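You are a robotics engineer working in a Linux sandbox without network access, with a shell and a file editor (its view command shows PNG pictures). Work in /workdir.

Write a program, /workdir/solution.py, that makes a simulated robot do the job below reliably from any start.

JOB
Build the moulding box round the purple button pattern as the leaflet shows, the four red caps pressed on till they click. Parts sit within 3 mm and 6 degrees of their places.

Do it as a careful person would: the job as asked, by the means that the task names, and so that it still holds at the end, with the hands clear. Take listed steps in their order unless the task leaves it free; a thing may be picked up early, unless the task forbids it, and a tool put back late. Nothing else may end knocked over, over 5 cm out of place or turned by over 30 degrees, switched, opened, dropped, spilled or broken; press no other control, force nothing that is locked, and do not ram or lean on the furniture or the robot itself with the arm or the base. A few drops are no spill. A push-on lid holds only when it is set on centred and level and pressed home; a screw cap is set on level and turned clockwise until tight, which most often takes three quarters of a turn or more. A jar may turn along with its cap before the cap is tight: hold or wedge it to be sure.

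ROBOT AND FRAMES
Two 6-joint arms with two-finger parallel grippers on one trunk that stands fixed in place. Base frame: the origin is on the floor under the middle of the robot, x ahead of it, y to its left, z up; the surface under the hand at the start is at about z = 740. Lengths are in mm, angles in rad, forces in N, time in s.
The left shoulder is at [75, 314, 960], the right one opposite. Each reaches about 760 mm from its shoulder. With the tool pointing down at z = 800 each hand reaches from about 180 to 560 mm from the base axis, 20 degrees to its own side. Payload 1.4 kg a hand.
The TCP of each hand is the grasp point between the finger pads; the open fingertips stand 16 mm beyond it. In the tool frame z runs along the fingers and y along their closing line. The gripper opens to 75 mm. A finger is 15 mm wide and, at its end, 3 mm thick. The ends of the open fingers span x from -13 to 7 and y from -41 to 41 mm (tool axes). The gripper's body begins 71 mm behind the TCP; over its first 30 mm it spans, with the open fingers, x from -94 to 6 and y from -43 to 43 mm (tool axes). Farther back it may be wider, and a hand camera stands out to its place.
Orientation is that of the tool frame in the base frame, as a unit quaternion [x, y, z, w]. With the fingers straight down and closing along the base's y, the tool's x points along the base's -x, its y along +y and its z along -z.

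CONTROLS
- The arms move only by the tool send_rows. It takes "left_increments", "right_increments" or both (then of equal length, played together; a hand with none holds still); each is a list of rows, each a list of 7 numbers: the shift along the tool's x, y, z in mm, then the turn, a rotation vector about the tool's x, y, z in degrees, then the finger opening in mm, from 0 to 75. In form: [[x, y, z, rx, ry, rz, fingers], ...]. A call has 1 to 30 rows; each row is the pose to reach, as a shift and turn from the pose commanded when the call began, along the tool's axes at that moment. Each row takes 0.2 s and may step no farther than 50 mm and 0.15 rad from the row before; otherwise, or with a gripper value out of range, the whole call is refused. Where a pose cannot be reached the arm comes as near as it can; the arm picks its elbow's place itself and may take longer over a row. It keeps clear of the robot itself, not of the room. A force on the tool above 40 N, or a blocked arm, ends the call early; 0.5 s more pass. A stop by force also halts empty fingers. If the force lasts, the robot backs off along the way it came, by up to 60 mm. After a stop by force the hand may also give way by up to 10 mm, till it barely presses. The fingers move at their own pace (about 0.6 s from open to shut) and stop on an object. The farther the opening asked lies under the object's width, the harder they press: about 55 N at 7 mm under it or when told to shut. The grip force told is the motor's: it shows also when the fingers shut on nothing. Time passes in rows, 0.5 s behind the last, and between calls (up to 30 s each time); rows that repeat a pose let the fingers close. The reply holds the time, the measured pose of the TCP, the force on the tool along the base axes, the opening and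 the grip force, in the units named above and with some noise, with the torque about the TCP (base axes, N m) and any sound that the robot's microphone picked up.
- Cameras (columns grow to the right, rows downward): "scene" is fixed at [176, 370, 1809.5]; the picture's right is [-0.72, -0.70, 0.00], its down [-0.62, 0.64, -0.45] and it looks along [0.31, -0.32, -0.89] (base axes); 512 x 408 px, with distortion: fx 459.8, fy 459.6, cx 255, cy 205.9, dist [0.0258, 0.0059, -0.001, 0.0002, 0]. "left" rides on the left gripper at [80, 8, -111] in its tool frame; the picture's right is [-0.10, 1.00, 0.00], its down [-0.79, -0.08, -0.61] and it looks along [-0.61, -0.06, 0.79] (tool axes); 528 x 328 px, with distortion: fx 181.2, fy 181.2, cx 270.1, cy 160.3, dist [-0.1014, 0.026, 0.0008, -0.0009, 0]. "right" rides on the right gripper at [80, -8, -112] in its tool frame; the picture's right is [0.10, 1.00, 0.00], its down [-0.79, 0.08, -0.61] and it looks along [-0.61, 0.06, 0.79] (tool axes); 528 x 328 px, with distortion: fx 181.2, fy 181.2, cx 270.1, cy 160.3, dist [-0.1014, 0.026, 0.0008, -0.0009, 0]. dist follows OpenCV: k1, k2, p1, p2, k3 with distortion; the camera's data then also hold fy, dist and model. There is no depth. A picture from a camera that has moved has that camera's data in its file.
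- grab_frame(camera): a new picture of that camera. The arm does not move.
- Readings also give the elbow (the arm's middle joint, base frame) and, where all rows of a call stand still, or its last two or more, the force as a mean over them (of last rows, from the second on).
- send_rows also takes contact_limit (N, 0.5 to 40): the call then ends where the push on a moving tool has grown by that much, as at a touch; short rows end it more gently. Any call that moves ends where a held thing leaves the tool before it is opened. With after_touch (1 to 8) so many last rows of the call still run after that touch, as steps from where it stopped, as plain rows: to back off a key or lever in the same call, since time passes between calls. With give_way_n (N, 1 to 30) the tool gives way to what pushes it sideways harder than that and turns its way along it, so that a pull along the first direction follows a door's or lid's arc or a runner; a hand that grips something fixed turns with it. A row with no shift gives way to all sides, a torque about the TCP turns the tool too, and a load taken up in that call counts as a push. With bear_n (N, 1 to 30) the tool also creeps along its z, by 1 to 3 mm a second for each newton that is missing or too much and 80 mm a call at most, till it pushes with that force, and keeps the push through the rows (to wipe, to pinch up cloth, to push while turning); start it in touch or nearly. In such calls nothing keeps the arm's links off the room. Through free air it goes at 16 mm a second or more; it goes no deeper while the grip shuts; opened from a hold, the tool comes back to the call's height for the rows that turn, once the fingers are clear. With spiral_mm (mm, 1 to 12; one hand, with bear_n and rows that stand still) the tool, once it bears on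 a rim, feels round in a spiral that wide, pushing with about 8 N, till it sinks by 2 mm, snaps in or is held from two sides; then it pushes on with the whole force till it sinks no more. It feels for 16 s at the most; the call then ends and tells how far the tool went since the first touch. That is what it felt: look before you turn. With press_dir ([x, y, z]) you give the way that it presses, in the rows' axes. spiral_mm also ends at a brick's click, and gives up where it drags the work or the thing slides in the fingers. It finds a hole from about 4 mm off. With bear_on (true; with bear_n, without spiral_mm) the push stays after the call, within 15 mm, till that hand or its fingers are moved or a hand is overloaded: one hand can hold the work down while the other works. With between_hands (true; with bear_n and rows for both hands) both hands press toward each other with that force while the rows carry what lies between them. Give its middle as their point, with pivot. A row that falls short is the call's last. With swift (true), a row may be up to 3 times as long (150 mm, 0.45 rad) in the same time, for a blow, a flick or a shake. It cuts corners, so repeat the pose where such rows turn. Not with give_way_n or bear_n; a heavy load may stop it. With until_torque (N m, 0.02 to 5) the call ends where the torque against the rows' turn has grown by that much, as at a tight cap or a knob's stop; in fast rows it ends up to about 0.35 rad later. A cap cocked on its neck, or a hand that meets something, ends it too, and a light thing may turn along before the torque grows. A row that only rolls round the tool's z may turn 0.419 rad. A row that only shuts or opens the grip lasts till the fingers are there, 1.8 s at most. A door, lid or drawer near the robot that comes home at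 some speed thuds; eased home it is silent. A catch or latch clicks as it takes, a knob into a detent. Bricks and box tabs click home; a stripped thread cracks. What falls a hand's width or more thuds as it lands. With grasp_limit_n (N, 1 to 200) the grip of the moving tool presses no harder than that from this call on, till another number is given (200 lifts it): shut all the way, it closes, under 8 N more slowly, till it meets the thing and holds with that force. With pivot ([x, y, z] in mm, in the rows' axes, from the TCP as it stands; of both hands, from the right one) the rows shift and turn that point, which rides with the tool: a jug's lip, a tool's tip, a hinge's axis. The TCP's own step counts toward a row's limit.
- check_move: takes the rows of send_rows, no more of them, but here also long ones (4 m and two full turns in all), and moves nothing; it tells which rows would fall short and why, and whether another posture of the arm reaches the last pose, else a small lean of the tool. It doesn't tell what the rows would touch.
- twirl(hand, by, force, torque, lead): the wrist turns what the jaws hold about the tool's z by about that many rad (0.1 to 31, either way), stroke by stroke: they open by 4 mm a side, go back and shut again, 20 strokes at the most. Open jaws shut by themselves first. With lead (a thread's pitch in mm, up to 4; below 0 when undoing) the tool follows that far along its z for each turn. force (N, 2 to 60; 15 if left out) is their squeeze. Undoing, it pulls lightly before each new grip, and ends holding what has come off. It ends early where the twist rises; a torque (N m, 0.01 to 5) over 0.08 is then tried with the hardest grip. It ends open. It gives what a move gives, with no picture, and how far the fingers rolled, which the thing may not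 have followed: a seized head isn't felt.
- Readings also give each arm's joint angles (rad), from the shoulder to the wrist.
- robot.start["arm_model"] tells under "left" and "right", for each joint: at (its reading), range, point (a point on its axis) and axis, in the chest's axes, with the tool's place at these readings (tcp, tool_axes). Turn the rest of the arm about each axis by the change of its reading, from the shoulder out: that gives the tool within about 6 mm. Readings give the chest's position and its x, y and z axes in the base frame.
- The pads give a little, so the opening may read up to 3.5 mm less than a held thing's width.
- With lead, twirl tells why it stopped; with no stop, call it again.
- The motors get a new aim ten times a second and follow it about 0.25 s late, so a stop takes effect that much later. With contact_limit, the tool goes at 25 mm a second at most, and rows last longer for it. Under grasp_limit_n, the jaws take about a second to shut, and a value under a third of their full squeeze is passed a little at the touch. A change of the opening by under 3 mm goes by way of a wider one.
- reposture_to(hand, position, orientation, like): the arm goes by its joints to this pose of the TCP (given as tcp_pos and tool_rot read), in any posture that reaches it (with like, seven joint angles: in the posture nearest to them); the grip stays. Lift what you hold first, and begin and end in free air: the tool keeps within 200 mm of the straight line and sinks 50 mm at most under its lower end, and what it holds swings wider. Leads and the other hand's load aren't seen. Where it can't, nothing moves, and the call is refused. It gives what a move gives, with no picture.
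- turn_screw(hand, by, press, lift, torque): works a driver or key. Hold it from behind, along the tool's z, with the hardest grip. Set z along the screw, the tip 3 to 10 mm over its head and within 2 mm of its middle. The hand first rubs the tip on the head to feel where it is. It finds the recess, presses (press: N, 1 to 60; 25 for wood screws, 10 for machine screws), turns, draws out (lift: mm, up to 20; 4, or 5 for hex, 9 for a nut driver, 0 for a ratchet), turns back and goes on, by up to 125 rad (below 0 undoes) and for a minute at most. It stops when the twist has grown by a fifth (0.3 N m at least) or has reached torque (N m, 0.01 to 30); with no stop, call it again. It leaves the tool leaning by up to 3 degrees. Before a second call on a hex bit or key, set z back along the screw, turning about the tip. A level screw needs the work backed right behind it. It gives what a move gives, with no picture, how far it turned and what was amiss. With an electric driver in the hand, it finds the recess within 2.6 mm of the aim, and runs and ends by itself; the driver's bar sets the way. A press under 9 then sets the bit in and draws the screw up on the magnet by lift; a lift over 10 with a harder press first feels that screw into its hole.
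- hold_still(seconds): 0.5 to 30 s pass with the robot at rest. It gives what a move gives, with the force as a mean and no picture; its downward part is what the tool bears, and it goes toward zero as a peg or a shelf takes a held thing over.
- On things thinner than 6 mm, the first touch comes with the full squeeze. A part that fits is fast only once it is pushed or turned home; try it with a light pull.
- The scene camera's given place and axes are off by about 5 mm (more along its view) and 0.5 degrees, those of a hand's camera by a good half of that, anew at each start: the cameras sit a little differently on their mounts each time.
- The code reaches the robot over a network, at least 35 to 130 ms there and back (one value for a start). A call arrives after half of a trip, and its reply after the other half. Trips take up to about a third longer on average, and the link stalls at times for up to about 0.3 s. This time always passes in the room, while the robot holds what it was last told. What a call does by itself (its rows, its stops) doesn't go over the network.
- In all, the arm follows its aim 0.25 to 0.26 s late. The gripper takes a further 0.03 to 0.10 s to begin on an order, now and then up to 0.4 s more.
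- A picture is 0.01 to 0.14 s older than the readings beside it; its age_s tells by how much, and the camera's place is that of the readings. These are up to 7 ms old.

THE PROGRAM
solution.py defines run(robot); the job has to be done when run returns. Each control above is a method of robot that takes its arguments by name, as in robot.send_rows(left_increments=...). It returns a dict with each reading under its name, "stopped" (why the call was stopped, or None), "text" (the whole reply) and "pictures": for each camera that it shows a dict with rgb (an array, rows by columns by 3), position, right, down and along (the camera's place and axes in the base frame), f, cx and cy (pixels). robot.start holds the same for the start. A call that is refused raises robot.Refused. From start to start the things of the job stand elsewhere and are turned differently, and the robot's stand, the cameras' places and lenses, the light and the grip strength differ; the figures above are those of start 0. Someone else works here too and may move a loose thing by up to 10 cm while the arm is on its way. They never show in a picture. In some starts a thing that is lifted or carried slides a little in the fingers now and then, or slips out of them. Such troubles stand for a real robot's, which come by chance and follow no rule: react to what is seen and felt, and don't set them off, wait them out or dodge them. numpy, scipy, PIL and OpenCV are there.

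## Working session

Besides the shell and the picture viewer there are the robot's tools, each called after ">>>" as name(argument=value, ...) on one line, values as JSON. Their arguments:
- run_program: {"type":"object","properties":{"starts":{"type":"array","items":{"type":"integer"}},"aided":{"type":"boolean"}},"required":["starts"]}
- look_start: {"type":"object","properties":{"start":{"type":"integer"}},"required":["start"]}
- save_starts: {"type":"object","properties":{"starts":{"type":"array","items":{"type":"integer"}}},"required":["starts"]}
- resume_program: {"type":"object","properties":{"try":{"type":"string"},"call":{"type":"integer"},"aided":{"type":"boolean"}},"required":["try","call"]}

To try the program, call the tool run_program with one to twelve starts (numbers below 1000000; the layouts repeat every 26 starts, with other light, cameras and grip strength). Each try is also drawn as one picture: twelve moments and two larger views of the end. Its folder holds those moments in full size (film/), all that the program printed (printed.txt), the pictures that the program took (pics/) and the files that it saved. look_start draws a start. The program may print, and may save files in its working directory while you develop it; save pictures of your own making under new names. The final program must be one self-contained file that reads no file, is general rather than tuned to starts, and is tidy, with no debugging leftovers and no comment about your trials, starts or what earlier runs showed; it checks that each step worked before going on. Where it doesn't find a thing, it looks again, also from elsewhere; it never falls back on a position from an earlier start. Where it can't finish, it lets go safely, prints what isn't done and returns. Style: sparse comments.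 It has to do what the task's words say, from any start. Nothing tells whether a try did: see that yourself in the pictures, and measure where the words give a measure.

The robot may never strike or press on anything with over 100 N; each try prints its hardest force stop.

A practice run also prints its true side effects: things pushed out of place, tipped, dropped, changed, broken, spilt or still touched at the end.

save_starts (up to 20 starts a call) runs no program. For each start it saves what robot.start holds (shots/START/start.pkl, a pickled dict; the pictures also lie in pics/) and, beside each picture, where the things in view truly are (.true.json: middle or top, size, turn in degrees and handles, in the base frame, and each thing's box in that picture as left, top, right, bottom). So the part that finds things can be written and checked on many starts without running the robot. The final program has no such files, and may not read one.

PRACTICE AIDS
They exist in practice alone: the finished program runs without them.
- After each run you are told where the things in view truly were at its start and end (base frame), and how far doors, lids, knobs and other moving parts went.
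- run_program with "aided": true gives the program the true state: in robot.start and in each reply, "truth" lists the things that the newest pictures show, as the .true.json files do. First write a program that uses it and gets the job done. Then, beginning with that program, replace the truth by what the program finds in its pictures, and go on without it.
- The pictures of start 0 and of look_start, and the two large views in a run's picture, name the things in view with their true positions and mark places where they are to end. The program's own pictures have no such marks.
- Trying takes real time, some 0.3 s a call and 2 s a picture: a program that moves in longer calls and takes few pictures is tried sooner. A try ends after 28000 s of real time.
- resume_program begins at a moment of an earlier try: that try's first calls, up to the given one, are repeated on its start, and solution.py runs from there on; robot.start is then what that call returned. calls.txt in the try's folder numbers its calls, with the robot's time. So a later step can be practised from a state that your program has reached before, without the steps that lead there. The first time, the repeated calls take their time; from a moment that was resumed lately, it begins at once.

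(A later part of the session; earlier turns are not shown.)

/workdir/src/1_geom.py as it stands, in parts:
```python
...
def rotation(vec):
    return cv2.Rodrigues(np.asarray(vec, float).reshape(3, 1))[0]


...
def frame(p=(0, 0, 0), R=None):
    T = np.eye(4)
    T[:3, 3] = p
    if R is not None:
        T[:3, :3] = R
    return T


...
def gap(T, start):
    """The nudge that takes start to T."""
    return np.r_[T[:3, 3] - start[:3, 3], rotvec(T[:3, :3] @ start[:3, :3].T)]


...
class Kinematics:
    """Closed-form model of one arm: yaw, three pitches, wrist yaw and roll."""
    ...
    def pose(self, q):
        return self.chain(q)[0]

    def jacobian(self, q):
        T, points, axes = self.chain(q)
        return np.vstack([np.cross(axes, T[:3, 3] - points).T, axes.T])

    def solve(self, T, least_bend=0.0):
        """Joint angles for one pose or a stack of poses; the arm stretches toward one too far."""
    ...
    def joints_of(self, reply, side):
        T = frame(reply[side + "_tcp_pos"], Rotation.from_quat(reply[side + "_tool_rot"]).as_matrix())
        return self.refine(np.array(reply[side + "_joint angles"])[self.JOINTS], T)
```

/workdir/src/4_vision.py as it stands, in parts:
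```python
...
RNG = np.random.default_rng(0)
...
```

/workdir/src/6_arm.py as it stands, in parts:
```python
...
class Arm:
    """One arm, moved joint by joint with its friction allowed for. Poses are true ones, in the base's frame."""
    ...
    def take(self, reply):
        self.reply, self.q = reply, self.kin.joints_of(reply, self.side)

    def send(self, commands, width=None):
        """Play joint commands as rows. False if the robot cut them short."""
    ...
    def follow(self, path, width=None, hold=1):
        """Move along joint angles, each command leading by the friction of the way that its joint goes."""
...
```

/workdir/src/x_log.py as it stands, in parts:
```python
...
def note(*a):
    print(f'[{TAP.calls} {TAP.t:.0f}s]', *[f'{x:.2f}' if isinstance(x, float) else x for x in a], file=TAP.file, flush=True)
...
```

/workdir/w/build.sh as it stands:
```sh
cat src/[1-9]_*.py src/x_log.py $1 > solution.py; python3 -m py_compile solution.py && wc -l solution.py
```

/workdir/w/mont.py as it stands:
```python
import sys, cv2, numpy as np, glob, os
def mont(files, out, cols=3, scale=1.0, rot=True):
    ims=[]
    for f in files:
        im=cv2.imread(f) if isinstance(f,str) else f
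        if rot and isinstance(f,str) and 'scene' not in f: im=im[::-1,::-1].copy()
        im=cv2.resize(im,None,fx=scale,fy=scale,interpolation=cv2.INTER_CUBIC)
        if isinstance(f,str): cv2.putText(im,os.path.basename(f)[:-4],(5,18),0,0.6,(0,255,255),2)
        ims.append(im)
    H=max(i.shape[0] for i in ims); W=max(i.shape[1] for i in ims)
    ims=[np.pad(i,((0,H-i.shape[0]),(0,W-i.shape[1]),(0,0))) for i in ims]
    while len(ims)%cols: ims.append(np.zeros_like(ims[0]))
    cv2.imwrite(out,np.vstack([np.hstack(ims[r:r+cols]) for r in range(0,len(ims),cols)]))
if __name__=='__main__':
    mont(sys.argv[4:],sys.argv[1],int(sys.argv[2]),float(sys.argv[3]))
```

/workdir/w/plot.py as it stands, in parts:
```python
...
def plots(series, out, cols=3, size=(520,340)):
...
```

```bash
cd /workdir && cat > w/a1.py <<'EOF'
exec(open('/workdir/w/dev.py').read())
L=pickle.load(open(sys.argv[1]+'/log.pkl','rb'))
st=L[0][2]; side='right'
K=Kinematics(st['arm_model'][side],st['chest position'])
q=K.joints_of(st,side); C=K.pose(q)
for i,(n,kw,r) in enumerate(L[1:],1):
    if n=='send_rows' and side+'_increments' in kw:
        row=kw[side+'_increments'][-1]
        C=C@frame(row[:3],rotation(np.radians(row[3:6])))
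        q=K.joints_of(r,side); qc=K.solve(C)
        g=gap(C,K.pose(q))
        if i>=23: print(i,len(kw[side+'_increments']),'q',np.round(q*1000,1),'lag',np.round((qc-q)*1000,1),'cart',np.round(g*[1,1,1,1000,1000,1000],1))
EOF
python3 w/a1.py runs/008_start7; ls w/old; ls runs/007_start0 runs/006_start0
```

```text
23 28 q [ 588.1  783.4 1125.2  966.6 1590.2  153.4] lag [  5.9  37.4 -35.5 -13.1  19.8  13.8] cart [  7.9   5.5  -7.4  -6.2 -18.2 -12.7]
24 8 q [ 592.4  801.7 1109.9  973.4 1592.1  153.5] lag [  6.3  23.   18.7 -23.9  20.7  15.7] cart [ -1.2  -0.5 -15.2 -23.1   5.2 -13.9]
25 8 q [ 592.6  790.7 1123.4  966.4 1592.1  159. ] lag [  6.8  32.5   5.1 -14.6  21.6  14.1] cart [ -0.8  -0.2 -16.1 -27.1   8.9 -12.1]
26 8 q [ 593.3  806.2 1094.1  988.3 1592.3  158.6] lag [  8.1  24.6  19.9 -27.2  24.3  17.8] cart [ -1.1   0.  -16.2 -25.2   2.9 -15. ]
27 8 q [ 593.4  799.3 1123.9  979.  1600.4  165.1] lag [  8.5  26.3  -0.7 -24.7  21.4  13. ] cart [  2.6   3.  -11.5 -14.8  -9.7  -9.3]
28 8 q [ 592.7  791.4 1104.6  976.8 1594.5  158.8] lag [ 10.4  28.9  15.  -24.8  21.2  15.6] cart [ -1.6   1.5 -16.9 -24.1   6.1 -10.1]
29 8 q [ 594.2  797.9 1114.8  968.8 1594.8  159.5] lag [  6.4  31.3   7.3 -16.4  18.8  10.3] cart [ -0.9  -0.2 -16.1 -25.3   9.2  -8.2]
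30 2 q [ 593.9  795.8 1115.3  969.4 1593.   159.2] lag [ 0.4  4.  -5.6  0.9  4.  -2.2] cart [ 1.1  0.  -0.3 -3.3 -3.1  1.4]
31 7 q [ 596.6  825.4 1093.6  986.3 1602.5  151.3] lag [  7.4   6.4  25.9 -30.9  15.8  17.3] cart [ -1.    1.3  -9.4  -9.8  -5.8 -13.1]
32 8 q [ 596.7  789.2 1118.3  964.5 1600.4  151.7] lag [  8.9  26.7   6.4 -18.2  11.3  20.4] cart [ -1.5   3.  -13.7 -12.7   8.5 -13.6]
33 7 q [ 591.7  799.7 1108.3  982.7 1595.1  160.6] lag [  9.4  23.1   9.  -24.8  10.6  19.2] cart [ -0.7   3.9 -12.6  -8.3   2.4 -11.8]
34 7 q [ 591.7  799.3 1093.6  973.4 1595.3  161.6] lag [ 11.9  18.7  20.5 -25.   14.   17. ] cart [ -3.1   2.9 -13.8 -15.2   6.3  -8.2]
35 7 q [ 590.9  799.1 1102.3  978.2 1595.5  155.5] lag [ 14.   15.3  25.  -29.1  14.4  21.1] cart [ -3.7   3.8 -13.3 -13.    4.  -10.1]
36 7 q [ 604.   798.4 1121.7  971.5 1595.3  161.2] lag [  3.3  15.4  13.5 -21.2  15.2  14.6] cart [  0.3  -0.2 -10.3 -13.3  -0.5 -14.6]
37 2 q [ 602.7  797.8 1121.   972.1 1593.   160.2] lag [ 0.4 -5.  -1.  -1.4  2.4  0.9] cart [ 0.9  0.5  2.6  2.5 -7.2 -1.1]
38 9 q [ 588.9  787.  1117.1  974.3 1587.9  162. ] lag [  7.5  27.1   4.5 -21.   21.5  13.3] cart [  1.    1.4 -13.3 -20.2  -1.2 -10.8]
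39 10 q [ 586.4  796.  1116.8  971.9 1587.4  153.9] lag [ 11.8  24.1  -4.3 -20.2  25.4  18. ] cart [  2.1   4.1  -9.6 -16.  -11.9 -12.1]
40 10 q [ 597.9  791.  1100.   980.8 1597.1  156.2] lag [  8.5  28.1   8.1 -23.4  21.5  16.9] cart [  0.3   1.8 -14.7 -20.4   0.8 -13.4]
41 9 q [ 596.7  801.2 1112.4  972.2 1599.   154.6] lag [ 10.3  26.3   4.5 -16.6  19.4  17.3] cart [ -1.    2.3 -13.  -19.6   2.9 -11.2]
42 10 q [ 601.3  801.8 1099.6  982.2 1597.1  164.2] lag [  4.2  24.3  12.9 -21.3  14.9  10. ] cart [ -0.3  -0.3 -14.3 -18.6   6.   -9.2]
43 10 q [ 590.9  801.9 1101.1  973.6 1592.4  154.2] lag [  9.3  23.2  17.8 -22.4  22.8  13.9] cart [ -1.9   0.3 -15.1 -25.5   4.6  -9.9]
44 2 q [ 590.1  800.9 1100.5  973.7 1590.1  152.1] lag [ 1.5 -0.7 -0.6 -0.6  5.5  0.8] cart [ 0.4  0.1  0.5 -3.2 -4.4 -0.7]
45 10 q [ 595.5  787.  1113.8  972.  1595.5  154.8] lag [  6.5  30.5  12.2 -18.4  20.6  14.6] cart [ -1.4  -0.5 -17.  -26.7  10.5 -12.9]
46 11 q [ 587.8  798.7 1106.7  980.2 1593.   152.1] lag [ 10.1  27.5  14.7 -23.8  24.7  18.1] cart [ -1.3   0.9 -16.2 -26.1   3.8 -13.5]
47 11 q [ 593.4  794.  1117.1  972.  1598.8  163.7] lag [  9.1  31.5   7.5 -19.3  17.5  14.5] cart [ -1.3   1.6 -16.1 -21.8   8.2  -9.2]
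48 11 q [ 599.   803.7 1099.4  980.4 1599.3  160.7] lag [  7.7  22.8  21.5 -24.3  18.3  13.5] cart [ -2.3  -0.1 -15.9 -23.    8.   -9.9]
49 11 q [ 595.1  791.3 1122.2  969.8 1598.7  158.8] lag [  9.2  27.4   7.8 -18.9  18.8  13.8] cart [ -1.    1.6 -14.3 -21.2   4.6  -8.8]
50 11 q [ 597.9  801.6 1110.1  980.8 1597.   156.5] lag [  8.9  27.    9.1 -21.7  20.9  14.5] cart [ -0.5   1.4 -14.5 -21.8   1.9 -10.2]
51 2 q [ 597.6  800.3 1109.5  980.8 1595.9  155. ] lag [ 1.3  1.3 -4.2 -0.2  3.9  0.6] cart [ 0.9  0.6  0.5 -1.3 -4.6 -0.3]
52 11 q [ 502.9  740.1 1355.5  317.3 1602.4   57.6] lag [ -5.3 -31.8  10.1 -24.6  18.1 -17.7] cart [  7.3  -3.8  17.   -0.4 -52.1  -4.8]
53 8 q [ 500.6  720.9 1359.5  317.8 1600.    46.5] lag [ 10.5  33.2   4.7 -22.8  21.   18.3] cart [ -1.    3.2 -16.9  -9.8  11.  -17.2]
54 8 q [ 498.1  734.9 1354.3  314.1 1600.1   57.5] lag [  8.3  24.8  10.6 -19.5  23.8  15.3] cart [ -1.7   0.7 -14.9 -13.9   9.8 -18.9]
55 9 q [ 499.1  726.  1361.4  312.5 1606.5   52. ] lag [  8.8  29.6   3.7 -17.   18.8  15.4] cart [ -1.2   2.2 -15.3 -10.7  11.8 -15.3]
56 8 q [ 504.6  733.3 1358.5  319.2 1605.8   54.5] lag [  5.   28.5   6.6 -25.4  17.2  16. ] cart [  0.5   1.  -14.7  -6.3   6.8 -18.4]
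57 9 q [ 493.5  726.4 1360.3  301.2 1599.2   55.8] lag [  7.5  30.1   2.7 -14.1  14.7  14.5] cart [ -1.5   2.  -15.7  -9.5  15.5 -13.1]
58 8 q [ 496.2  726.4 1360.7  312.  1599.5   58.3] lag [  7.2  30.6   0.9 -15.4  15.4  11.6] cart [ -0.7   2.  -15.1 -10.7  12.  -11.7]
59 2 q [ 495.   725.4 1359.2  313.4 1597.4   57.3] lag [ 1.2  2.8 -7.2  1.3  2.3 -1.4] cart [ 1.2  0.9  1.  -0.8 -4.   0.7]
60 7 q [ 505.3  731.  1351.2  319.3 1600.2   56.3] lag [  4.3  32.    8.1 -20.5  18.3  11.9] cart [ -0.6  -0.5 -17.9 -14.3  14.  -16.8]
61 9 q [ 488.6  728.3 1361.2  311.  1599.9   47.1] lag [ 12.2  35.2   2.2 -20.4  19.9  18.3] cart [ -1.6   4.2 -17.5 -10.   13.1 -14.7]
62 9 q [ 509.1  730.  1361.3  309.3 1597.3   55.7] lag [  2.3  35.7   0.  -16.   19.7  13.7] cart [  0.8  -1.1 -17.5 -14.2  14.1 -21.1]
63 9 q [ 500.5  737.4 1361.4  310.7 1600.6   52.1] lag [  6.4  30.2  -2.9 -14.7  16.4  17.2] cart [  0.3   2.  -13.6  -6.5  10.  -17.4]
64 8 q [ 497.1  728.8 1365.   313.7 1599.7   54.1] lag [  7.7  30.6  -7.9 -16.5  19.4  13.2] cart [  1.8   3.  -11.7  -7.6   2.2 -15.1]
65 7 q [ 491.9  736.8 1342.   321.1 1599.9   43.9] lag [ 12.1  27.    7.  -22.1  18.7  21.4] cart [ -1.9   4.4 -14.6  -4.8  10.  -16.3]
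66 2 q [ 486.7  735.8 1341.7  320.5 1597.1   41.9] lag [ 7.2  1.5 -7.6  0.7  4.6  3.6] cart [-0.   4.   2.   1.8 -5.4  1.4]
67 9 q [ 500.2  736.6 1341.5  320.8 1596.8   53.8] lag [  9.6  24.2  22.1 -25.7  18.2  19.2] cart [ -4.1   1.4 -18.1 -10.2  17.2 -16.9]
68 10 q [ 504.4  731.1 1356.2  312.1 1599.9   60.8] lag [  6.4  25.3  15.5 -21.3  17.2  12.8] cart [ -2.5   0.2 -16.8 -13.   14.5 -14.6]
69 10 q [ 498.3  733.6 1355.6  310.6 1599.8   53.5] lag [  6.9  24.2  15.4 -22.3  18.7  14.5] cart [ -2.3   0.4 -16.1 -11.8  12.7 -16.4]
70 10 q [ 495.6  732.1 1368.2  311.9 1602.1   56.1] lag [  9.4  26.7   5.7 -19.1  19.9  14.8] cart [ -1.3   2.3 -14.2 -10.5   8.6 -14.9]
71 10 q [ 502.3  732.  1344.5  319.  1598.6   47.2] lag [  9.3  26.   16.5 -21.7  23.4  19.6] cart [ -3.1   0.9 -17.5 -13.4  15.4 -20.9]
72 10 q [ 500.   731.9 1353.4  325.  1599.6   50.8] lag [  9.5  26.9  21.2 -28.4  23.3  20.3] cart [ -3.3   0.9 -18.8 -12.8  14.6 -21.1]
73 2 q [ 499.7  731.1 1352.5  325.6 1599.2   50.7] lag [ 1.5  0.7  1.4 -3.6  4.5  1.7] cart [ 0.2  0.3 -0.4 -1.2 -2.4 -2.8]
74 10 q [ 506.1  726.5 1364.8  306.8 1605.9   61.3] lag [  5.7  29.6  11.5 -18.3  18.6  10.4] cart [ -2.1  -0.5 -18.1 -17.   16.2 -14.4]
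75 11 q [ 497.8  731.  1353.9  317.6 1597.    44.8] lag [ 10.2  29.2  13.9 -20.4  21.8  19.8] cart [ -3.4   1.6 -18.5 -13.3  17.8 -19. ]
76 11 q [ 502.9  728.5 1361.   310.8 1607.4   55.9] lag [  8.3  29.3   6.  -16.2  17.8  16.4] cart [ -1.9   1.8 -16.1 -10.8  14.9 -15.8]
77 11 q [ 494.2  736.5 1359.6  322.7 1598.5   55.8] lag [  9.5  25.6   7.5 -21.8  23.   16.6] cart [ -1.    2.1 -13.9 -10.7   6.2 -18.1]
78 11 q [ 497.5  735.  1341.9  317.8 1600.7   59. ] lag [  9.6  17.9  18.7 -22.2  21.2  13.4] cart [ -3.    1.2 -13.9 -12.5   8.9 -14.7]
79 11 q [ 503.8  732.2 1358.3  318.  1597.1   49.6] lag [  8.7  21.9  17.  -27.7  21.2  15.6] cart [ -1.8   1.4 -14.7 -10.    6.6 -17.1]
80 2 q [ 501.6  730.8 1360.7  318.9 1595.5   49.1] lag [ 3.  -1.3 -3.4 -3.7  4.8 -0.2] cart [ 1.1  1.7  2.5  0.8 -9.1 -0. ]
ex1.py
ex2.py
ex3.py
ex4.py
ex_lib.py
explore_lib.py
runs/006_start0:
calls.txt
film
film.png
log.pkl
pics
printed.txt
solution.py
t.txt

runs/007_start0:
calls.txt
film
film.png
log.pkl
pics
printed.txt
solution.py
```

```bash
cd /workdir && cat w/old/ex3.py | head -80; echo ------; cat w/old/ex4.py | head -80; echo -----; cat w/old/ex_lib.py | head -80; cat w/plot.py; head -c 3000 runs/007_start0/printed.txt
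```

```text
def run(robot):
    np.set_printoptions(precision=2, suppress=True, linewidth=200)
    E = Ex(robot)
    try:
        h = 'right'
        p = np.array([500, -250, 880.]); E.go(h, p, tool_down(E.az(h, p), 20), w=0)
        q0 = E.qc[h].copy(); st = np.array([0.7, 2.5, 2, 2, 1.5, 1.5]) / 1000
        for k in list(range(0, 30)) + list(range(30, -30, -1)) + list(range(-30, 15)):
            E.goq(h, q0 + st * k, tag='ramp', quiet=True)
        for k in range(6):
            E.rec('still', robot.hold_still(seconds=2))
        p = np.array([450, -300, 790.]); E.go(h, p, tool_down(E.az(h, p), 10), w=0, tag='pre')
        r = E.go(h, p - [0, 0, 50], tool_down(E.az(h, p), 10), step=3, line=True, contact_limit=8, tag='touch')
        open('t.txt', 'a').write(r['text'] + '\n\n')
        for k in range(3):
            r = robot.send_rows(right_increments=[[0, 0, 0, 0, 0, 0, 0]] * 2); E.rec('after', r)
        r = robot.send_rows(right_increments=[[0, 0, 0, 0, 0, 0, 0]] * 10, bear_n=10); E.rec('bear', r)
        open('t.txt', 'a').write(r['text'] + '\n\n')
        r = robot.send_rows(right_increments=[[0, 0, 0, 0, 0, 0, 0]] * 2); E.rec('after', r)
        r = robot.send_rows(right_increments=[[0, 0, 0, 0, 0, 0, 0]] * 5, bear_n=10, spiral_mm=4); E.rec('spiral', r)
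        open('t.txt', 'a').write(r['text'] + '\n\n')
        r = robot.send_rows(right_increments=[[0, 0, -10 * k, 0, 0, 0, 0] for k in range(1, 6)]); E.rec('up', r)
    finally:
        E.save()
------
def run(robot):
    E = Ex(robot); rng = np.random.default_rng(0)
    try:
        h = 'right'; K = E.kin[h]
        p = np.array([540, -300, 900.]); E.go(h, p, tool_down(E.az(h, p), 20), w=0, quiet=True)
        F = np.array([6, 30, 19, 22, 15, 15]) / 1000
        for n in (1, 2):
            for k in range(70):
                q = E.q(h); a = rng.choice([-1, 1], 6) * (F + rng.uniform(-0.004, 0.016, 6))
                E.play(h, [q + a] * n + [q + np.sign(a) * np.maximum(0, np.abs(a) - F) * 0.5], tag=f'pulse{n}'); E.log[-1]['a'] = a; E.log[-1]['q0'] = q
        for n, A in ((12, 0.012), (24, 0.012)):
            for k in range(14):
                q = E.q(h) + rng.uniform(-0.01, 0.01, 6)
                E.play(h, [q + (-1) ** i * (F * 0.8 + (A + 0.3 * F) * (1 - i / n)) for i in range(n)] + [q], tag=f'dither{n}')
    finally:
        E.save()
-----

import pickle, time
class Ex:
    def __init__(self, robot):
        self.robot = robot; s = robot.start; self.last = s; self.log = []
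        self.kin = {h: Kinematics(s['arm_model'][h], s['chest position']) for h in SIDES}
        self.qc = {h: self.kin[h].joints_of(s, h) for h in SIDES}
        self.w = {'left': 75, 'right': 75}
        self.rec('start', s)
    def rec(self, tag, r):
        if 'time_s' in r: self.last = r
        self.log.append(dict(tag=tag, qc=dict(self.qc), wall=time.time(), **r))
    def q(self, h): return self.kin[h].joints_of(self.last, h)
    def goq(self, h, q, w=None, step=30, hold=0, tag='move', line=False, quiet=False, **kw):
        K = self.kin[h]; q0 = self.qc[h]; T0 = K.pose(q0); w = self.w[h] if w is None else w
        T1 = K.pose(q); d = gap(T1, T0)
        n = max(1, math.ceil(norm(d[:3]) / step), math.ceil(np.abs(q - q0).max() / 0.09), math.ceil(norm(d[3:]) / 0.1))
        Ts = [nudged(T0, d * k / n) if line else K.pose(q0 + (q - q0) * k / n) for k in range(1, n + 1)] + [T1] * hold
        for i in range(0, len(Ts), 30):
            rows = [[*map(float, (inverse(T0) @ T)[:3, 3]), *map(float, np.degrees(rotvec(T0[:3, :3].T @ T[:3, :3]))), float(w)] for T in Ts[i:i + 30]]
            r = self.robot.send_rows(**{h + '_increments': rows}, **kw)
            T0 = Ts[i:i + 30][-1]
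        self.qc[h] = np.array(q); self.w[h] = w
        self.rec(tag, r)
        if not quiet:
            e = gap(K.pose(self.q(h)), T1)
            print(tag, h, 't', r['time_s'], T1[:3, 3].round(1), 'err', e[:3].round(1), np.degrees(e[3:]).round(1), 'F', r[h + '_contact_force'], 'w', r[h + '_width'], r['stopped'], 'REACH' if 'reach' in r['text'] else '')
        return r
    def go(self, h, p, R, **kw):
        q = self.kin[h].solve(frame(p, R))
        if self.kin[h].slack(q) < 0.02:
            print('skip', h, p, q); return None
        return self.goq(h, q, **kw)
    def az(self, h, p): return heading(np.subtract(p, self.kin[h].base))
    def shot(self, c, tag='shot'):
        r = self.robot.grab_frame(camera=c); self.rec(tag, r); return r
    def save(self): pickle.dump(self.log, open('log.pkl', 'wb'))
    def play(self, h, qs, tag='play', w=None, **kw):
        K = self.kin[h]; T0 = K.pose(self.qc[h]); w = self.w[h] if w is None else w
        rows = [[*map(float, (inverse(T0) @ T)[:3, 3]), *map(float, np.degrees(rotvec(T0[:3, :3].T @ T[:3, :3]))), float(w)] for T in map(K.pose, qs)]
        r = self.robot.send_rows(**{h + '_increments': rows}, **kw)
        self.qc[h] = np.array(qs[-1]); self.w[h] = w; self.rec(tag, r); self.log[-1]['qs'] = np.array(qs)
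        return r
import cv2, numpy as np
def plots(series, out, cols=3, size=(520,340)):
    ims=[]
    for title, curves in series:
        im=np.full((size[1],size[0],3),255,np.uint8)
        xs=np.concatenate([np.asarray(c[0],float) for c in curves]); ys=np.concatenate([np.asarray(c[1],float) for c in curves])
        x0,x1,y0,y1=xs.min(),xs.max()+1e-9,ys.min(),ys.max()+1e-9
        f=lambda x,y:(int(50+(x-x0)/(x1-x0)*(size[0]-60)),int(size[1]-25-(y-y0)/(y1-y0)*(size[1]-50)))
        for t in np.linspace(0,1,5):
            y=y0+t*(y1-y0); x=x0+t*(x1-x0)
            cv2.line(im,f(x0,y),f(x1,y),(220,)*3); cv2.putText(im,'%.3g'%y,(2,f(x0,y)[1]+4),0,0.4,(0,0,0))
            cv2.line(im,f(x,y0),f(x,y1),(220,)*3); cv2.putText(im,'%.3g'%x,(f(x,y0)[0]-15,size[1]-8),0,0.4,(0,0,0))
        for c,col in zip(curves,[(200,0,0),(0,0,220),(0,150,0),(0,150,220),(150,0,150),(0,0,0)]*3):
            P=[f(a,b) for a,b in zip(c[0],c[1])]
            if len(c)<3:
                for a,b in zip(P,P[1:]): cv2.line(im,a,b,col)
            for a in P: cv2.circle(im,a,2,col,-1)
        cv2.putText(im,title,(60,15),0,0.5,(0,0,0)); ims.append(im)
    while len(ims)%cols: ims.append(np.full_like(ims[0],255))
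    cv2.imwrite(out,np.vstack([np.hstack(ims[r:r+cols]) for r in range(0,len(ims),cols)]))
Traceback (most recent call last):
  File "solution.py", line 234, in run
    E.play(h, [q + (-1) ** i * (F * 0.8 + (A + 0.3 * F) * (1 - i / n)) for i in range(n)] + [q], tag=f'dither{n}')
    ~~~~~~^^^^^^^^^^^^^^^^^^^^^^^^^^^^^^^^^^^^^^^^^^^^^^^^^^^^^^^^^^^^^^^^^^^^^^^^^^^^^^^^^^^^^^^^^^^^^^^^^^^^^^^^
  File "solution.py", line 218, in play
    r = self.robot.send_rows(**{h + '_increments': rows}, **kw)
Refused: row 2 steps farther than a row can; nothing moved
```

```bash
cd /workdir && cat > w/a2.py <<'EOF'
exec(open('/workdir/w/dev.py').read())
from plot import plots
L=pickle.load(open('runs/006_start0/log.pkl','rb'))
K=Kinematics(L[0]['arm_model']['right'],L[0]['chest position'])
R=[r for r in L if r['tag']=='ramp']
q=np.array([K.joints_of(r,'right') for r in R]); c=np.array([r['qc']['right'] for r in R])
S=[(f'j{j} cmd vs q',[((c[:,j]-c[0,j])*1000,(q[:,j]-c[0,j])*1000)]) for j in range(6)]
L=pickle.load(open('runs/007_start0/log.pkl','rb'))
for tag in ('pulse1','pulse2'):
    R=[r for r in L if r['tag']==tag]
    a=np.array([r['a'] for r in R]); d=np.array([K.joints_of(r,'right')-r['q0'] for r in R])
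    S+=[(f'j{j} {tag}',[(a[:,j]*1000,d[:,j]*1000,'.')]) for j in range(6)]
plots(S,'w/a.png',cols=3,size=(500,280))
EOF
python3 w/a2.py
```

```text
(no output)
```

View /workdir/w/a.png

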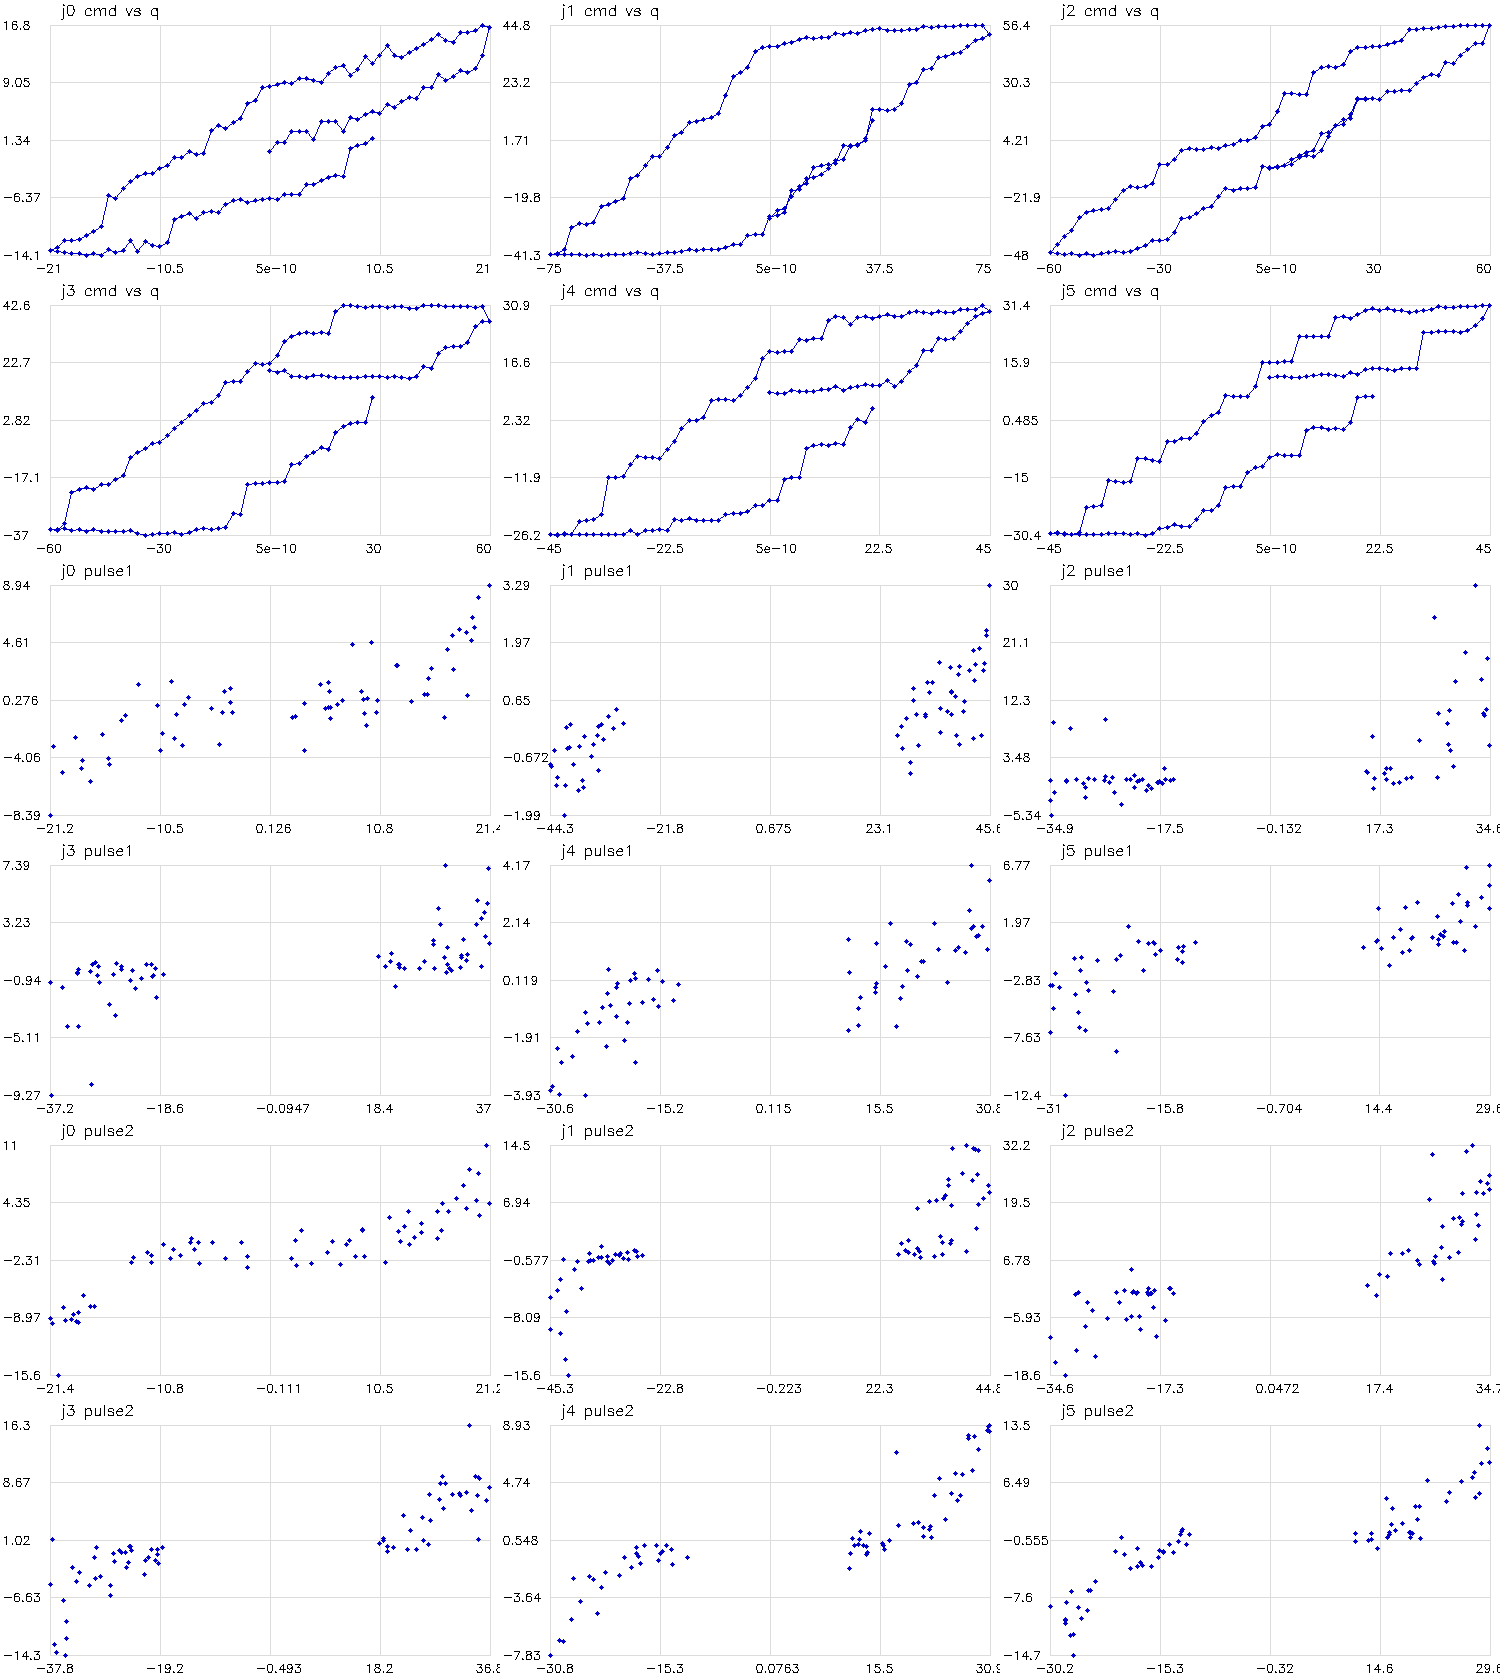

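```bash
cd /workdir && cat > w/a3.py <<'EOF'
exec(open('/workdir/w/dev.py').read())
L=pickle.load(open('runs/006_start0/log.pkl','rb'))
K=Kinematics(L[0]['arm_model']['right'],L[0]['chest position'])
for r in L:
    if r['tag'] in('still','after'): print(r['tag'],r['time_s'],K.joints_of(r,'right')*1000,r['right_tcp_pos'],r['right_contact_force'],r['right_ft_torque'])
R=[r for r in L if r['tag']=='ramp']
print(R[3]['text'])
# motor torque -> command
for r in R[:40]:
    q=K.joints_of(r,'right'); J=K.jacobian(q); tau=J.T@np.r_[np.array(r['right_contact_force'])/1000,r['right_ft_torque']]
    print(np.round((r['qc']['right']-q)*1000,1),np.round(tau,2))
EOF
python3 w/a3.py
```

```text
still 117.8 [ 114.68  560.5  1540.94  734.68 1575.89    6.86] [489.5, -251.0, 869.1] [-4.6, -1.3, 1.7] [0.13, -0.16, 0.13]
still 120.4 [ 115.23  561.06 1541.36  734.51 1575.76    7.09] [489.3, -250.7, 868.7] [-3.5, -1.2, 1.0] [0.1, -0.17, 0.11]
still 123.0 [ 115.99  560.88 1542.51  734.23 1576.05    7.28] [489.1, -250.5, 868.5] [-4.0, -1.6, 1.1] [0.09, -0.14, 0.09]
still 125.6 [ 116.33  561.34 1542.77  734.06 1576.03    6.7 ] [489.0, -250.4, 868.2] [-3.3, -1.4, 1.4] [0.08, -0.09, 0.11]
still 128.2 [ 116.74  562.22 1542.19  734.51 1577.26    6.86] [489.0, -250.4, 868.1] [-4.0, -0.6, 1.3] [0.08, -0.14, 0.09]
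still 130.9 [ 116.95  562.57 1542.6   734.47 1577.21    6.95] [488.8, -250.3, 867.8] [-3.3, -2.4, 2.0] [0.09, -0.12, 0.1]
after 137.5 [   4.56  696.39 1758.76  491.26 1575.94    2.  ] [454.4, -298.9, 766.9] [0.1, 0.5, 1.3] [-0.04, -0.1, 0.0]
after 138.5 [   4.56  696.18 1758.76  491.38 1575.94    2.  ] [454.4, -298.9, 767.0] [-0.3, 0.6, 1.5] [-0.06, -0.05, -0.01]
after 139.5 [   4.56  696.18 1758.76  491.38 1575.94    2.  ] [454.4, -298.9, 767.0] [0.4, 0.0, 1.5] [-0.02, -0.03, 0.01]
after 143.1 [   4.75  707.18 1750.28  496.23 1576.53    2.03] [454.5, -298.9, 764.6] [-10.6, 0.4, 13.2] [-0.04, -0.02, 0.0]
time_s: 5.7
left_tcp_pos: [228.4, 498.8, 1001.8]
left_tool_rot: [-0.005, 1.0, 0.005, -0.008]
left_contact_force: [0.3, -0.8, 0.7]
left_ft_torque: [-0.01, -0.02, -0.02]
left_width: 75.2
left_finger_force: 0.0
left_joint angles: [-0.742, 0.079, 0.0, 1.662, 1.407, 1.588, -0.731]
left_elbow: [90.9, 323.5, 1224.6]
right_tcp_pos: [498.6, -250.1, 888.7]
right_tool_rot: [-0.05, 0.983, 0.006, 0.177]
right_contact_force: [-0.8, -1.0, 3.5]
right_ft_torque: [0.04, 0.1, -0.03]
right_width: 0.1
right_finger_force: 42.1
right_joint angles: [0.115, 0.531, 0.0, 1.513, 0.742, 1.58, 0.012]
right_elbow: [214.3, -284.4, 1188.1]
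right joints allow a turn about the tool's z of: [2.094, -2.094]
chest position: [-0.1, 0.1, 960.2]
chest axes: [[1.0, 0.0, 0.0], [0.0, 1.0, 0.0], [0.0, 0.0, 1.0]]
[  0.1  27.6   8.8 -20.1  -9.1 -11.8] [ 0.18 -1.54 -1.02 -0.06 -0.06  0.15]
[ -0.4  27.3  10.4 -17.3  -7.3 -10.8] [ 0.05 -1.16 -0.47  0.26 -0.    0.05]
[  0.4  28.8  11.5 -15.8  -5.8  -9.3] [ 0.28 -1.41 -1.   -0.1  -0.07  0.08]
[ -0.4  26.8  10.7 -11.9  -5.1  -7.5] [-0.43 -1.32 -0.64  0.17  0.12  0.  ]
[ 0.4 25.8 10.7 -9.7 -3.5 -6. ] [ 0.09 -1.01 -0.02  0.56 -0.06  0.06]
[ 1.  27.1 11.4 -7.5 -1.9 -4.6] [ 0.18 -1.48 -1.11 -0.17 -0.05  0.02]
[ 2.8 23.5 12.4 -6.1 -0.4 -3.4] [ 0.12 -1.28 -0.68  0.09 -0.04  0.01]
[ 1.1 25.2  6.8 -4.2  0.5 -2.1] [ 0.44 -1.3  -0.57  0.21 -0.14  0.  ]
[ 1.8 27.3  8.5 -2.   2.  -0.6] [-0.25 -1.51 -0.85  0.07  0.03  0.01]
[ 2.5 29.5  7.   0.4  3.   1. ] [-0.25 -1.65 -1.08 -0.08  0.07 -0.03]
[ 4.5 25.3  8.9  2.3  5.5  2.7] [-0.29 -1.27 -0.75 -0.02  0.1  -0.03]
[ 3.4 28.4  6.3  4.4  6.1  3.1] [-0.52 -1.82 -1.29 -0.2   0.16 -0.06]
[ 4.4 30.   1.1  6.6  7.3  5.3] [ 0.21 -1.05 -0.63  0.03 -0.12  0.  ]
[ 4.3 31.1  3.2  8.3  8.3  5.4] [ 0.13 -1.59 -1.12 -0.15 -0.08 -0.04]
[ 4.6 21.9  5.1 10.  10.2  6.6] [ 0.03 -0.29  0.85  0.91 -0.04 -0.07]
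[ 5.5 24.3  7.3 12.1 11.6  8.2] [-0.56 -1.23 -1.06 -0.34  0.2  -0.1 ]
[ 5.2 27.2  5.9 14.6 12.  10. ] [ 0.15 -1.45 -1.15 -0.3  -0.15 -0.06]
[ 6.2 29.3  7.6 16.3 14.8 11.6] [-0.51 -1.19 -0.65  0.01  0.18 -0.16]
[ 6.1 29.8  9.2 18.5 15.2 12.8] [-0.27 -1.17 -0.39  0.22  0.07 -0.14]
[ 6.3 24.8 11.1 20.8 14.  14.2] [-0.07 -0.95 -0.12  0.35 -0.05 -0.12]
[ 7.  26.6 10.1 22.3 14.3 15.8] [-0.41 -1.29 -0.88 -0.15  0.12 -0.14]
[ 6.3 24.4  9.4 20.5 12.   7.6] [-1.01 -0.92 -0.03  0.41  0.32 -0.21]
[ 7.  26.4 10.2 23.3 13.5  9.1] [-0.28 -0.83 -0.03  0.35  0.05 -0.15]
[ 6.  25.  12.4 20.  11.8 10.1] [-0.74 -1.05 -0.11  0.39  0.25 -0.19]
[ 7.5 26.9  8.4 20.3 13.8 11.8] [-0.57 -1.3  -1.   -0.26  0.18 -0.14]
[ 7.6 28.4 10.8 21.8 15.  13.1] [-0.4  -1.2  -0.59  0.06  0.14 -0.15]
[ 7.5 30.4  9.4 23.7 14.7 15.1] [-0.26 -1.62 -1.12 -0.22  0.07 -0.11]
[ 8.5 30.9  8.8 24.2 14.3 16. ] [ 0.01 -1.19 -0.81 -0.17 -0.05 -0.09]
[ 8.7 31.   8.2 21.  14.1 16. ] [-0.27 -1.01 -0.05  0.43  0.08 -0.09]
[ 7.6 32.9  9.8 21.2 14.7 15.7] [-0.15 -1.25 -0.58  0.07  0.02 -0.15]
[ 4.6 33.6  4.  23.  15.8 13.8] [-0.31 -0.82 -0.09  0.33  0.03 -0.12]
[ 3.5 27.9  1.7 16.  12.6 12.1] [-0.03 -0.33  0.83  0.87 -0.04 -0.09]
[ 3.6 25.3 -0.2 14.1 12.3 11. ] [-0.34  0.08  0.88  0.73  0.09 -0.07]
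[ 3.1 22.7 -2.4 12.1 10.7  9.5] [ 0.1   0.55  2.25  1.71 -0.09 -0.09]
[ 2.4 20.5 -4.2 10.   9.2  8. ] [-0.34 -0.54  0.54  0.75  0.09 -0.1 ]
[ 3.  18.3 -5.9  8.   8.5  6.9] [-0.12 -0.01  0.66  0.56  0.03 -0.05]
[ 2.2 15.8 -7.9  6.   7.1  5.3] [-0.09  0.81  1.84  1.22  0.05 -0.09]
[ 0.6 13.3 -9.2  3.6  5.3  3.6] [-0.05  0.5   1.22  0.81 -0.   -0.07]
[  0.6  11.1 -11.    1.5   4.2   2.9] [-0.05  0.45  1.11  0.78  0.01  0.03]
[  0.5   8.4 -12.9  -0.3   2.5   1.7] [ 0.14  1.19  2.48  1.6  -0.08  0.03]
```

```bash
cd /workdir && cat > w/e2.py <<'EOF'


@logged
def run(robot):
    arm = Arm(robot, 'right'); K = arm.kin
    def raw(rows, **kw):
        arm.take(robot.send_rows(right_increments=[[*map(float, r), 10.0] for r in rows], **kw))
    q0 = np.array([0.0, 1.15, 0.24 + 0.16, 0.5, 1.57, 0]); note(K.pose(q0)[:3, 3])
    arm.follow(np.linspace(arm.q, q0, 20)[1:], 10); arm.send([q0] * 2)
    z = [0] * 6
    for name, rows in (('zero1', [z]), ('zero8', [z] * 8), ('tiny1', [[0, 0.01, 0, 0, 0, 0]]), ('outback', [[0, 3, 0, 0, 0, 0], z]), ('outback8', [[0, 3, 0, 0, 0, 0]] + [z] * 8),
                       ('far', [[0, 30, 0, 0, 0, 0], z]), ('far8', [[0, 30, 0, 0, 0, 0]] + [z] * 8), ('roll', [[0, 0, 0, 0, 0, 2], z])):
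        for k in range(8):
            raw(rows); note(name, (arm.q - q0) * 1000)
    q0 = np.array([0.3, 0.7, 1.3, 0.7, 1.57, 0])
    def rep(q):
        T = K.pose(q)
        arm.take(robot.reposture_to(hand='right', position=T[:3, 3].tolist(), orientation=Rotation.from_matrix(T[:3, :3]).as_quat().tolist(), like=[float(v) for v in np.insert(q, 2, 0)]))
    rep(q0); note(arm.reply['text'])
    d = np.array([20, 60, 50, -50, 40, 40]) / 1000
    for k in range(8):
        q = q0 + RNG.uniform(-0.004, 0.004, 6)
        rep(q - d); note('rep-', (q - d - arm.q) * 1000); rep(q + d); note('rep+', (q + d - arm.q) * 1000)
EOF
sh w/build.sh w/e2.py
```

```text
1354 solution.py
```

>>> run_program(starts=[0])

```text
start 0: the program ran to its end; ended at 115 s after 83 calls; force stops 3, the hardest at 40 N; side effects: none; picture: runs/009_start0/film.png
truly, at the start (base frame, mm): purple button pattern middle [369.0, 282.0, 758.0], turned 179.0 degrees; green locating cone middle [517.0, 275.0, 759.0], turned -149.0 degrees; notched mould wall middle [545.0, 275.0, 773.0], turned -90.0 degrees; short mould wall middle [425.0, 275.0, 773.0], turned -90.0 degrees; green locating cone middle [322.0, 135.0, 759.0], turned -106.0 degrees; notched mould wall middle [605.0, 275.0, 773.0], turned -90.0 degrees; short mould wall middle [485.0, 275.0, 773.0], turned -90.0 degrees; grey sprue bridge middle [370.0, -242.0, 759.0], turned -23.0 degrees; yellow sprue pin middle [521.0, -179.0, 784.0], turned -17.0 degrees; red post cap middle [569.0, -320.0, 756.0], turned -137.0 degrees; red post cap middle [323.0, 30.0, 756.0], turned -59.0 degrees; red post cap middle [605.0, -122.0, 756.0], turned -31.0 degrees; red post cap middle [351.0, -27.0, 756.0], turned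 -139.0 degrees; slotted mould base middle [515.0, 30.0, 786.0], turned -90.0 degrees; mould work board middle [580.0, 30.0, 757.0], turned -90.0 degrees
truly, at the end (base frame, mm): purple button pattern middle [369.0, 282.0, 758.0], turned 179.0 degrees; green locating cone middle [517.0, 275.0, 759.0], turned -149.0 degrees; notched mould wall middle [545.0, 275.0, 773.0], turned -90.0 degrees; short mould wall middle [425.0, 275.0, 773.0], turned -90.0 degrees; green locating cone middle [322.0, 135.0, 759.0], turned -106.0 degrees; notched mould wall middle [605.0, 275.0, 773.0], turned -90.0 degrees; short mould wall middle [485.0, 275.0, 773.0], turned -90.0 degrees; grey sprue bridge middle [370.0, -242.0, 759.0], turned -23.0 degrees; yellow sprue pin middle [521.0, -179.0, 784.0], turned -17.0 degrees; red post cap middle [569.0, -320.0, 756.0], turned -137.0 degrees; red post cap middle [323.0, 30.0, 756.0], turned -59.0 degrees; red post cap middle [605.0, -122.0, 756.0], turned -31.0 degrees; red post cap middle [351.0, -27.0, 756.0], turned -139.0 degrees; slotted mould base middle [515.0, 30.0, 786.0], turned -90.0 degrees; mould work board middle [580.0, 30.0, 757.0], turned -90.0 degrees; mould leaflet middle [744.0, 30.0, 882.0], turned -90.0 degrees
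cpu 1 calls 83
```

```bash
cd /workdir && grep -v "TEXT" runs/009_start0/trace.txt | cut -c1-150
```

```text
[0 0s] [ 757.54 -299.77  983.25]
[3 6s] zero1 [ -3.75 -49.01 102.96 -42.92   8.17  -3.2 ]
[4 7s] zero1 [ -3.61 -49.02 103.12 -42.73   8.19  -3.17]
[5 8s] zero1 [ -3.61 -49.35 103.77 -43.01   8.18  -3.17]
[6 9s] zero1 [ -3.61 -49.25 104.1  -43.6    8.19  -3.17]
[7 10s] zero1 [ -3.61 -49.4  104.48 -43.63   8.18  -3.17]
[8 11s] zero1 [ -3.61 -49.4  104.48 -43.63   8.18  -3.17]
[9 11s] zero1 [ -3.48 -49.42 104.63 -43.44   8.2   -3.14]
[10 12s] zero1 [ -3.48 -49.31 104.68 -43.46   8.2   -3.14]
[11 14s] zero8 [ -3.61 -49.74 106.09 -44.06   8.18  -3.17]
[12 17s] zero8 [ -3.48 -49.7  106.34 -43.62   8.2   -3.14]
[13 19s] zero8 [ -3.48 -50.24 107.7  -44.2    8.2   -3.14]
[14 21s] zero8 [ -3.35 -50.26 107.85 -44.02   8.21  -3.11]
[15 23s] zero8 [ -3.35 -50.15 107.9  -44.04   8.21  -3.11]
[16 26s] zero8 [ -3.21 -50.93 109.32 -44.39   8.22  -3.08]
[17 28s] zero8 [ -3.21 -50.82 109.37 -44.41   8.22  -3.08]
[18 30s] zero8 [ -3.08 -51.25 110.1  -44.29   8.22  -3.05]
[19 31s] tiny1 [ -3.08 -51.38 110.21 -44.09   8.22  -3.05]
[20 32s] tiny1 [ -3.08 -51.7  110.86 -44.37   8.22  -3.05]
[21 32s] tiny1 [ -3.08 -51.7  110.86 -44.37   8.22  -3.05]
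[22 33s] tiny1 [ -3.08 -51.7  110.86 -44.37   8.22  -3.05]
[23 34s] tiny1 [ -3.08 -51.59 110.91 -44.39   8.22  -3.05]
[24 35s] tiny1 [ -3.08 -51.59 110.91 -44.39   8.22  -3.05]
[25 36s] tiny1 [ -2.95 -51.59 110.91 -44.39   8.23  -3.02]
[26 36s] tiny1 [ -2.95 -51.59 110.91 -44.39   8.23  -3.02]
[27 38s] outback [ -2.55 -67.85  88.72 -62.61   7.89  -2.68]
[28 39s] outback [ -2.55 -52.66  64.84 -47.68   7.89  -2.68]
[29 40s] outback [ -3.04 -37.63  36.19 -33.99   7.68  -2.74]
[30 41s] outback [ -2.42 -30.06  46.15 -24.55   7.91  -2.63]
[31 42s] outback [ -2.42 -33.42  48.34 -27.8    7.91  -2.63]
[32 43s] outback [ -1.91 -41.62  59.   -36.2    7.97  -1.88]
[33 44s] outback [ -1.37 -43.28  48.42 -34.71   8.01  -1.78]
[34 45s] outback [ -2.04 -47.89  52.01 -37.66   7.95  -1.92]
[35 47s] outback8 [ -1.78 -31.05  41.67 -20.43   7.99  -1.84]
[36 50s] outback8 [ -2.04 -37.01  43.44 -25.     7.96  -1.91]
[37 52s] outback8 [ -2.01 -34.98  40.11 -23.82   7.18  -2.16]
[38 55s] outback8 [ -1.37 -44.03  44.55 -34.07   8.02  -1.78]
[39 57s] outback8 [ -1.5  -30.47  29.04 -20.4    7.74  -2.4 ]
[40 60s] outback8 [ -1.23 -31.16  34.99 -21.79   7.77  -2.34]
[41 62s] outback8 [ -1.71 -34.23  38.17 -25.25   6.3   -2.42]
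[42 64s] outback8 [ -0.96 -31.56  32.33 -22.57   7.79  -2.29]
[43 65s] far [ 11.45 -21.74  12.25 -15.56  11.49  -0.18]
[44 66s] far [ 11.53 -23.41  21.52 -16.61  13.18   0.45]
[45 68s] far [ 8.84 10.59 18.28  7.14 15.19  1.42]
[46 69s] far [14.   35.09 30.76 35.61 20.12  1.71]
[47 70s] far [ 22.58  -1.02  90.87 -16.34  24.81   2.87]
[48 71s] far [ 23.35  -8.15  92.12 -25.44  28.5    3.19]
[49 72s] far [ 21.11 -19.54  76.64 -24.04  28.85   2.85]
[50 74s] far [ 25.02 -11.94  37.92  -6.19  28.91   3.2 ]
[51 75s] far8 [31.98 58.04 42.79 63.74 31.59  4.58]
[52 78s] far8 [39.26 64.   57.06 47.32 40.56  8.87]
[53 80s] far8 [ 38.7   35.02 103.86  23.82  42.74   8.97]
[54 82s] far8 [ 36.79  28.53 102.71  19.15  42.75   9.  ]
[55 85s] far8 [36.48  0.69 49.13 26.77 44.31  9.89]
[56 87s] far8 [37.76 32.92 32.56 52.42 43.34  9.74]
[57 88s] far8 [55.73 74.14 61.22 75.46 48.04 11.78]
[58 91s] far8 [58.08 52.81 62.92 56.99 52.87 15.53]
[59 92s] roll [58.61 51.33 69.06 52.97 54.68 16.9 ]
[60 93s] roll [59.26 40.67 50.49 53.37 54.63 17.51]
[61 94s] roll [58.64 39.09 30.92 68.78 53.33 18.57]
[62 95s] roll [59.4  46.66 50.02 72.34 55.24 19.61]
[63 96s] roll [59.38 39.98 87.09 45.48 54.5  20.63]
[64 97s] roll [58.35 48.7  62.66 51.57 53.37 20.85]
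[65 98s] roll [58.03 51.8  69.17 51.68 53.07 20.97]
[66 99s] roll [58.27 28.34 49.97 38.63 52.91 21.27]
[67 100s] time_s: 100.4
left_tcp_pos: [228.2, 498.8, 1001.7]
left_tool_rot: [-0.006, 1.0, 0.005, -0.008]
left_contact_force: [-0.3, 0.6, -0.1]
left_ft_torque: [0.0, 0.0, 0.0]
left_width: 75.2
left_finger_force: 0.0
left_joint angles: [-0.744, 0.077, 0.0, 1.662, 1.407, 1.588, -0.731]
left_elbow: [90.9, 323.5, 1224.6]
right_tcp_pos: [541.6, -147.2, 866.5]
right_tool_rot: [-0.142, 0.967, 0.03, 0.211]
right_contact_force: [10.2, 4.8, -0.9]
right_ft_torque: [0.01, -0.08, -0.1]
right_width: 9.4
right_finger_force: 0.0
right_joint angles: [0.309, 0.742, 0.0, 1.276, 0.695, 1.58, 0.016]
right_elbow: [249.7, -241.1, 1155.5]
chest position: [-0.1, 0.1, 960.2]
chest axes: [[1.0, 0.0, 0.0], [0.0, 1.0, 0.0], [0.0, 0.0, 1.0]]
stops so far: 3, the hardest at 40 N
[68 101s] rep- [ -7.27 -26.2   16.25 -11.46 -26.11 -20.47]
[69 102s] rep+ [  6.54  20.71  12.54 -36.64  23.94  19.83]
[70 103s] rep- [ -4.26 -39.09 -13.51  29.5  -22.79 -20.86]
[71 104s] rep+ [  5.4   23.09   1.46 -28.42  25.82  21.9 ]
[72 105s] rep- [ -6.67 -34.13 -12.99  31.01 -26.08 -23.74]
[73 106s] rep+ [  7.19  18.93   4.72 -31.39  27.38  19.5 ]
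[74 107s] rep- [ -5.02 -35.54 -10.62  30.23 -23.62 -19.77]
[75 108s] rep+ [  5.34  18.98   3.67 -32.49  24.57  23.84]
[76 108s] rep- [ -7.56 -32.55 -17.67  31.24 -27.17 -22.01]
[77 109s] rep+ [  6.62  16.78  11.26 -35.8   24.82  20.68]
[78 110s] rep- [ -7.18 -33.01 -12.49  31.22 -26.74 -22.01]
[79 111s] rep+ [  6.55  18.36   8.06 -33.71  25.38  21.05]
[80 112s] rep- [ -6.23 -34.79 -18.21  33.63 -24.43 -22.07]
[81 113s] rep+ [  4.81  21.3    5.4  -31.49  23.63  21.28]
[82 114s] rep- [ -5.88 -28.89 -23.27  39.43 -25.19 -22.6 ]
[83 115s] rep+ [  6.25  13.99  13.92 -35.54  27.    22.14]
```

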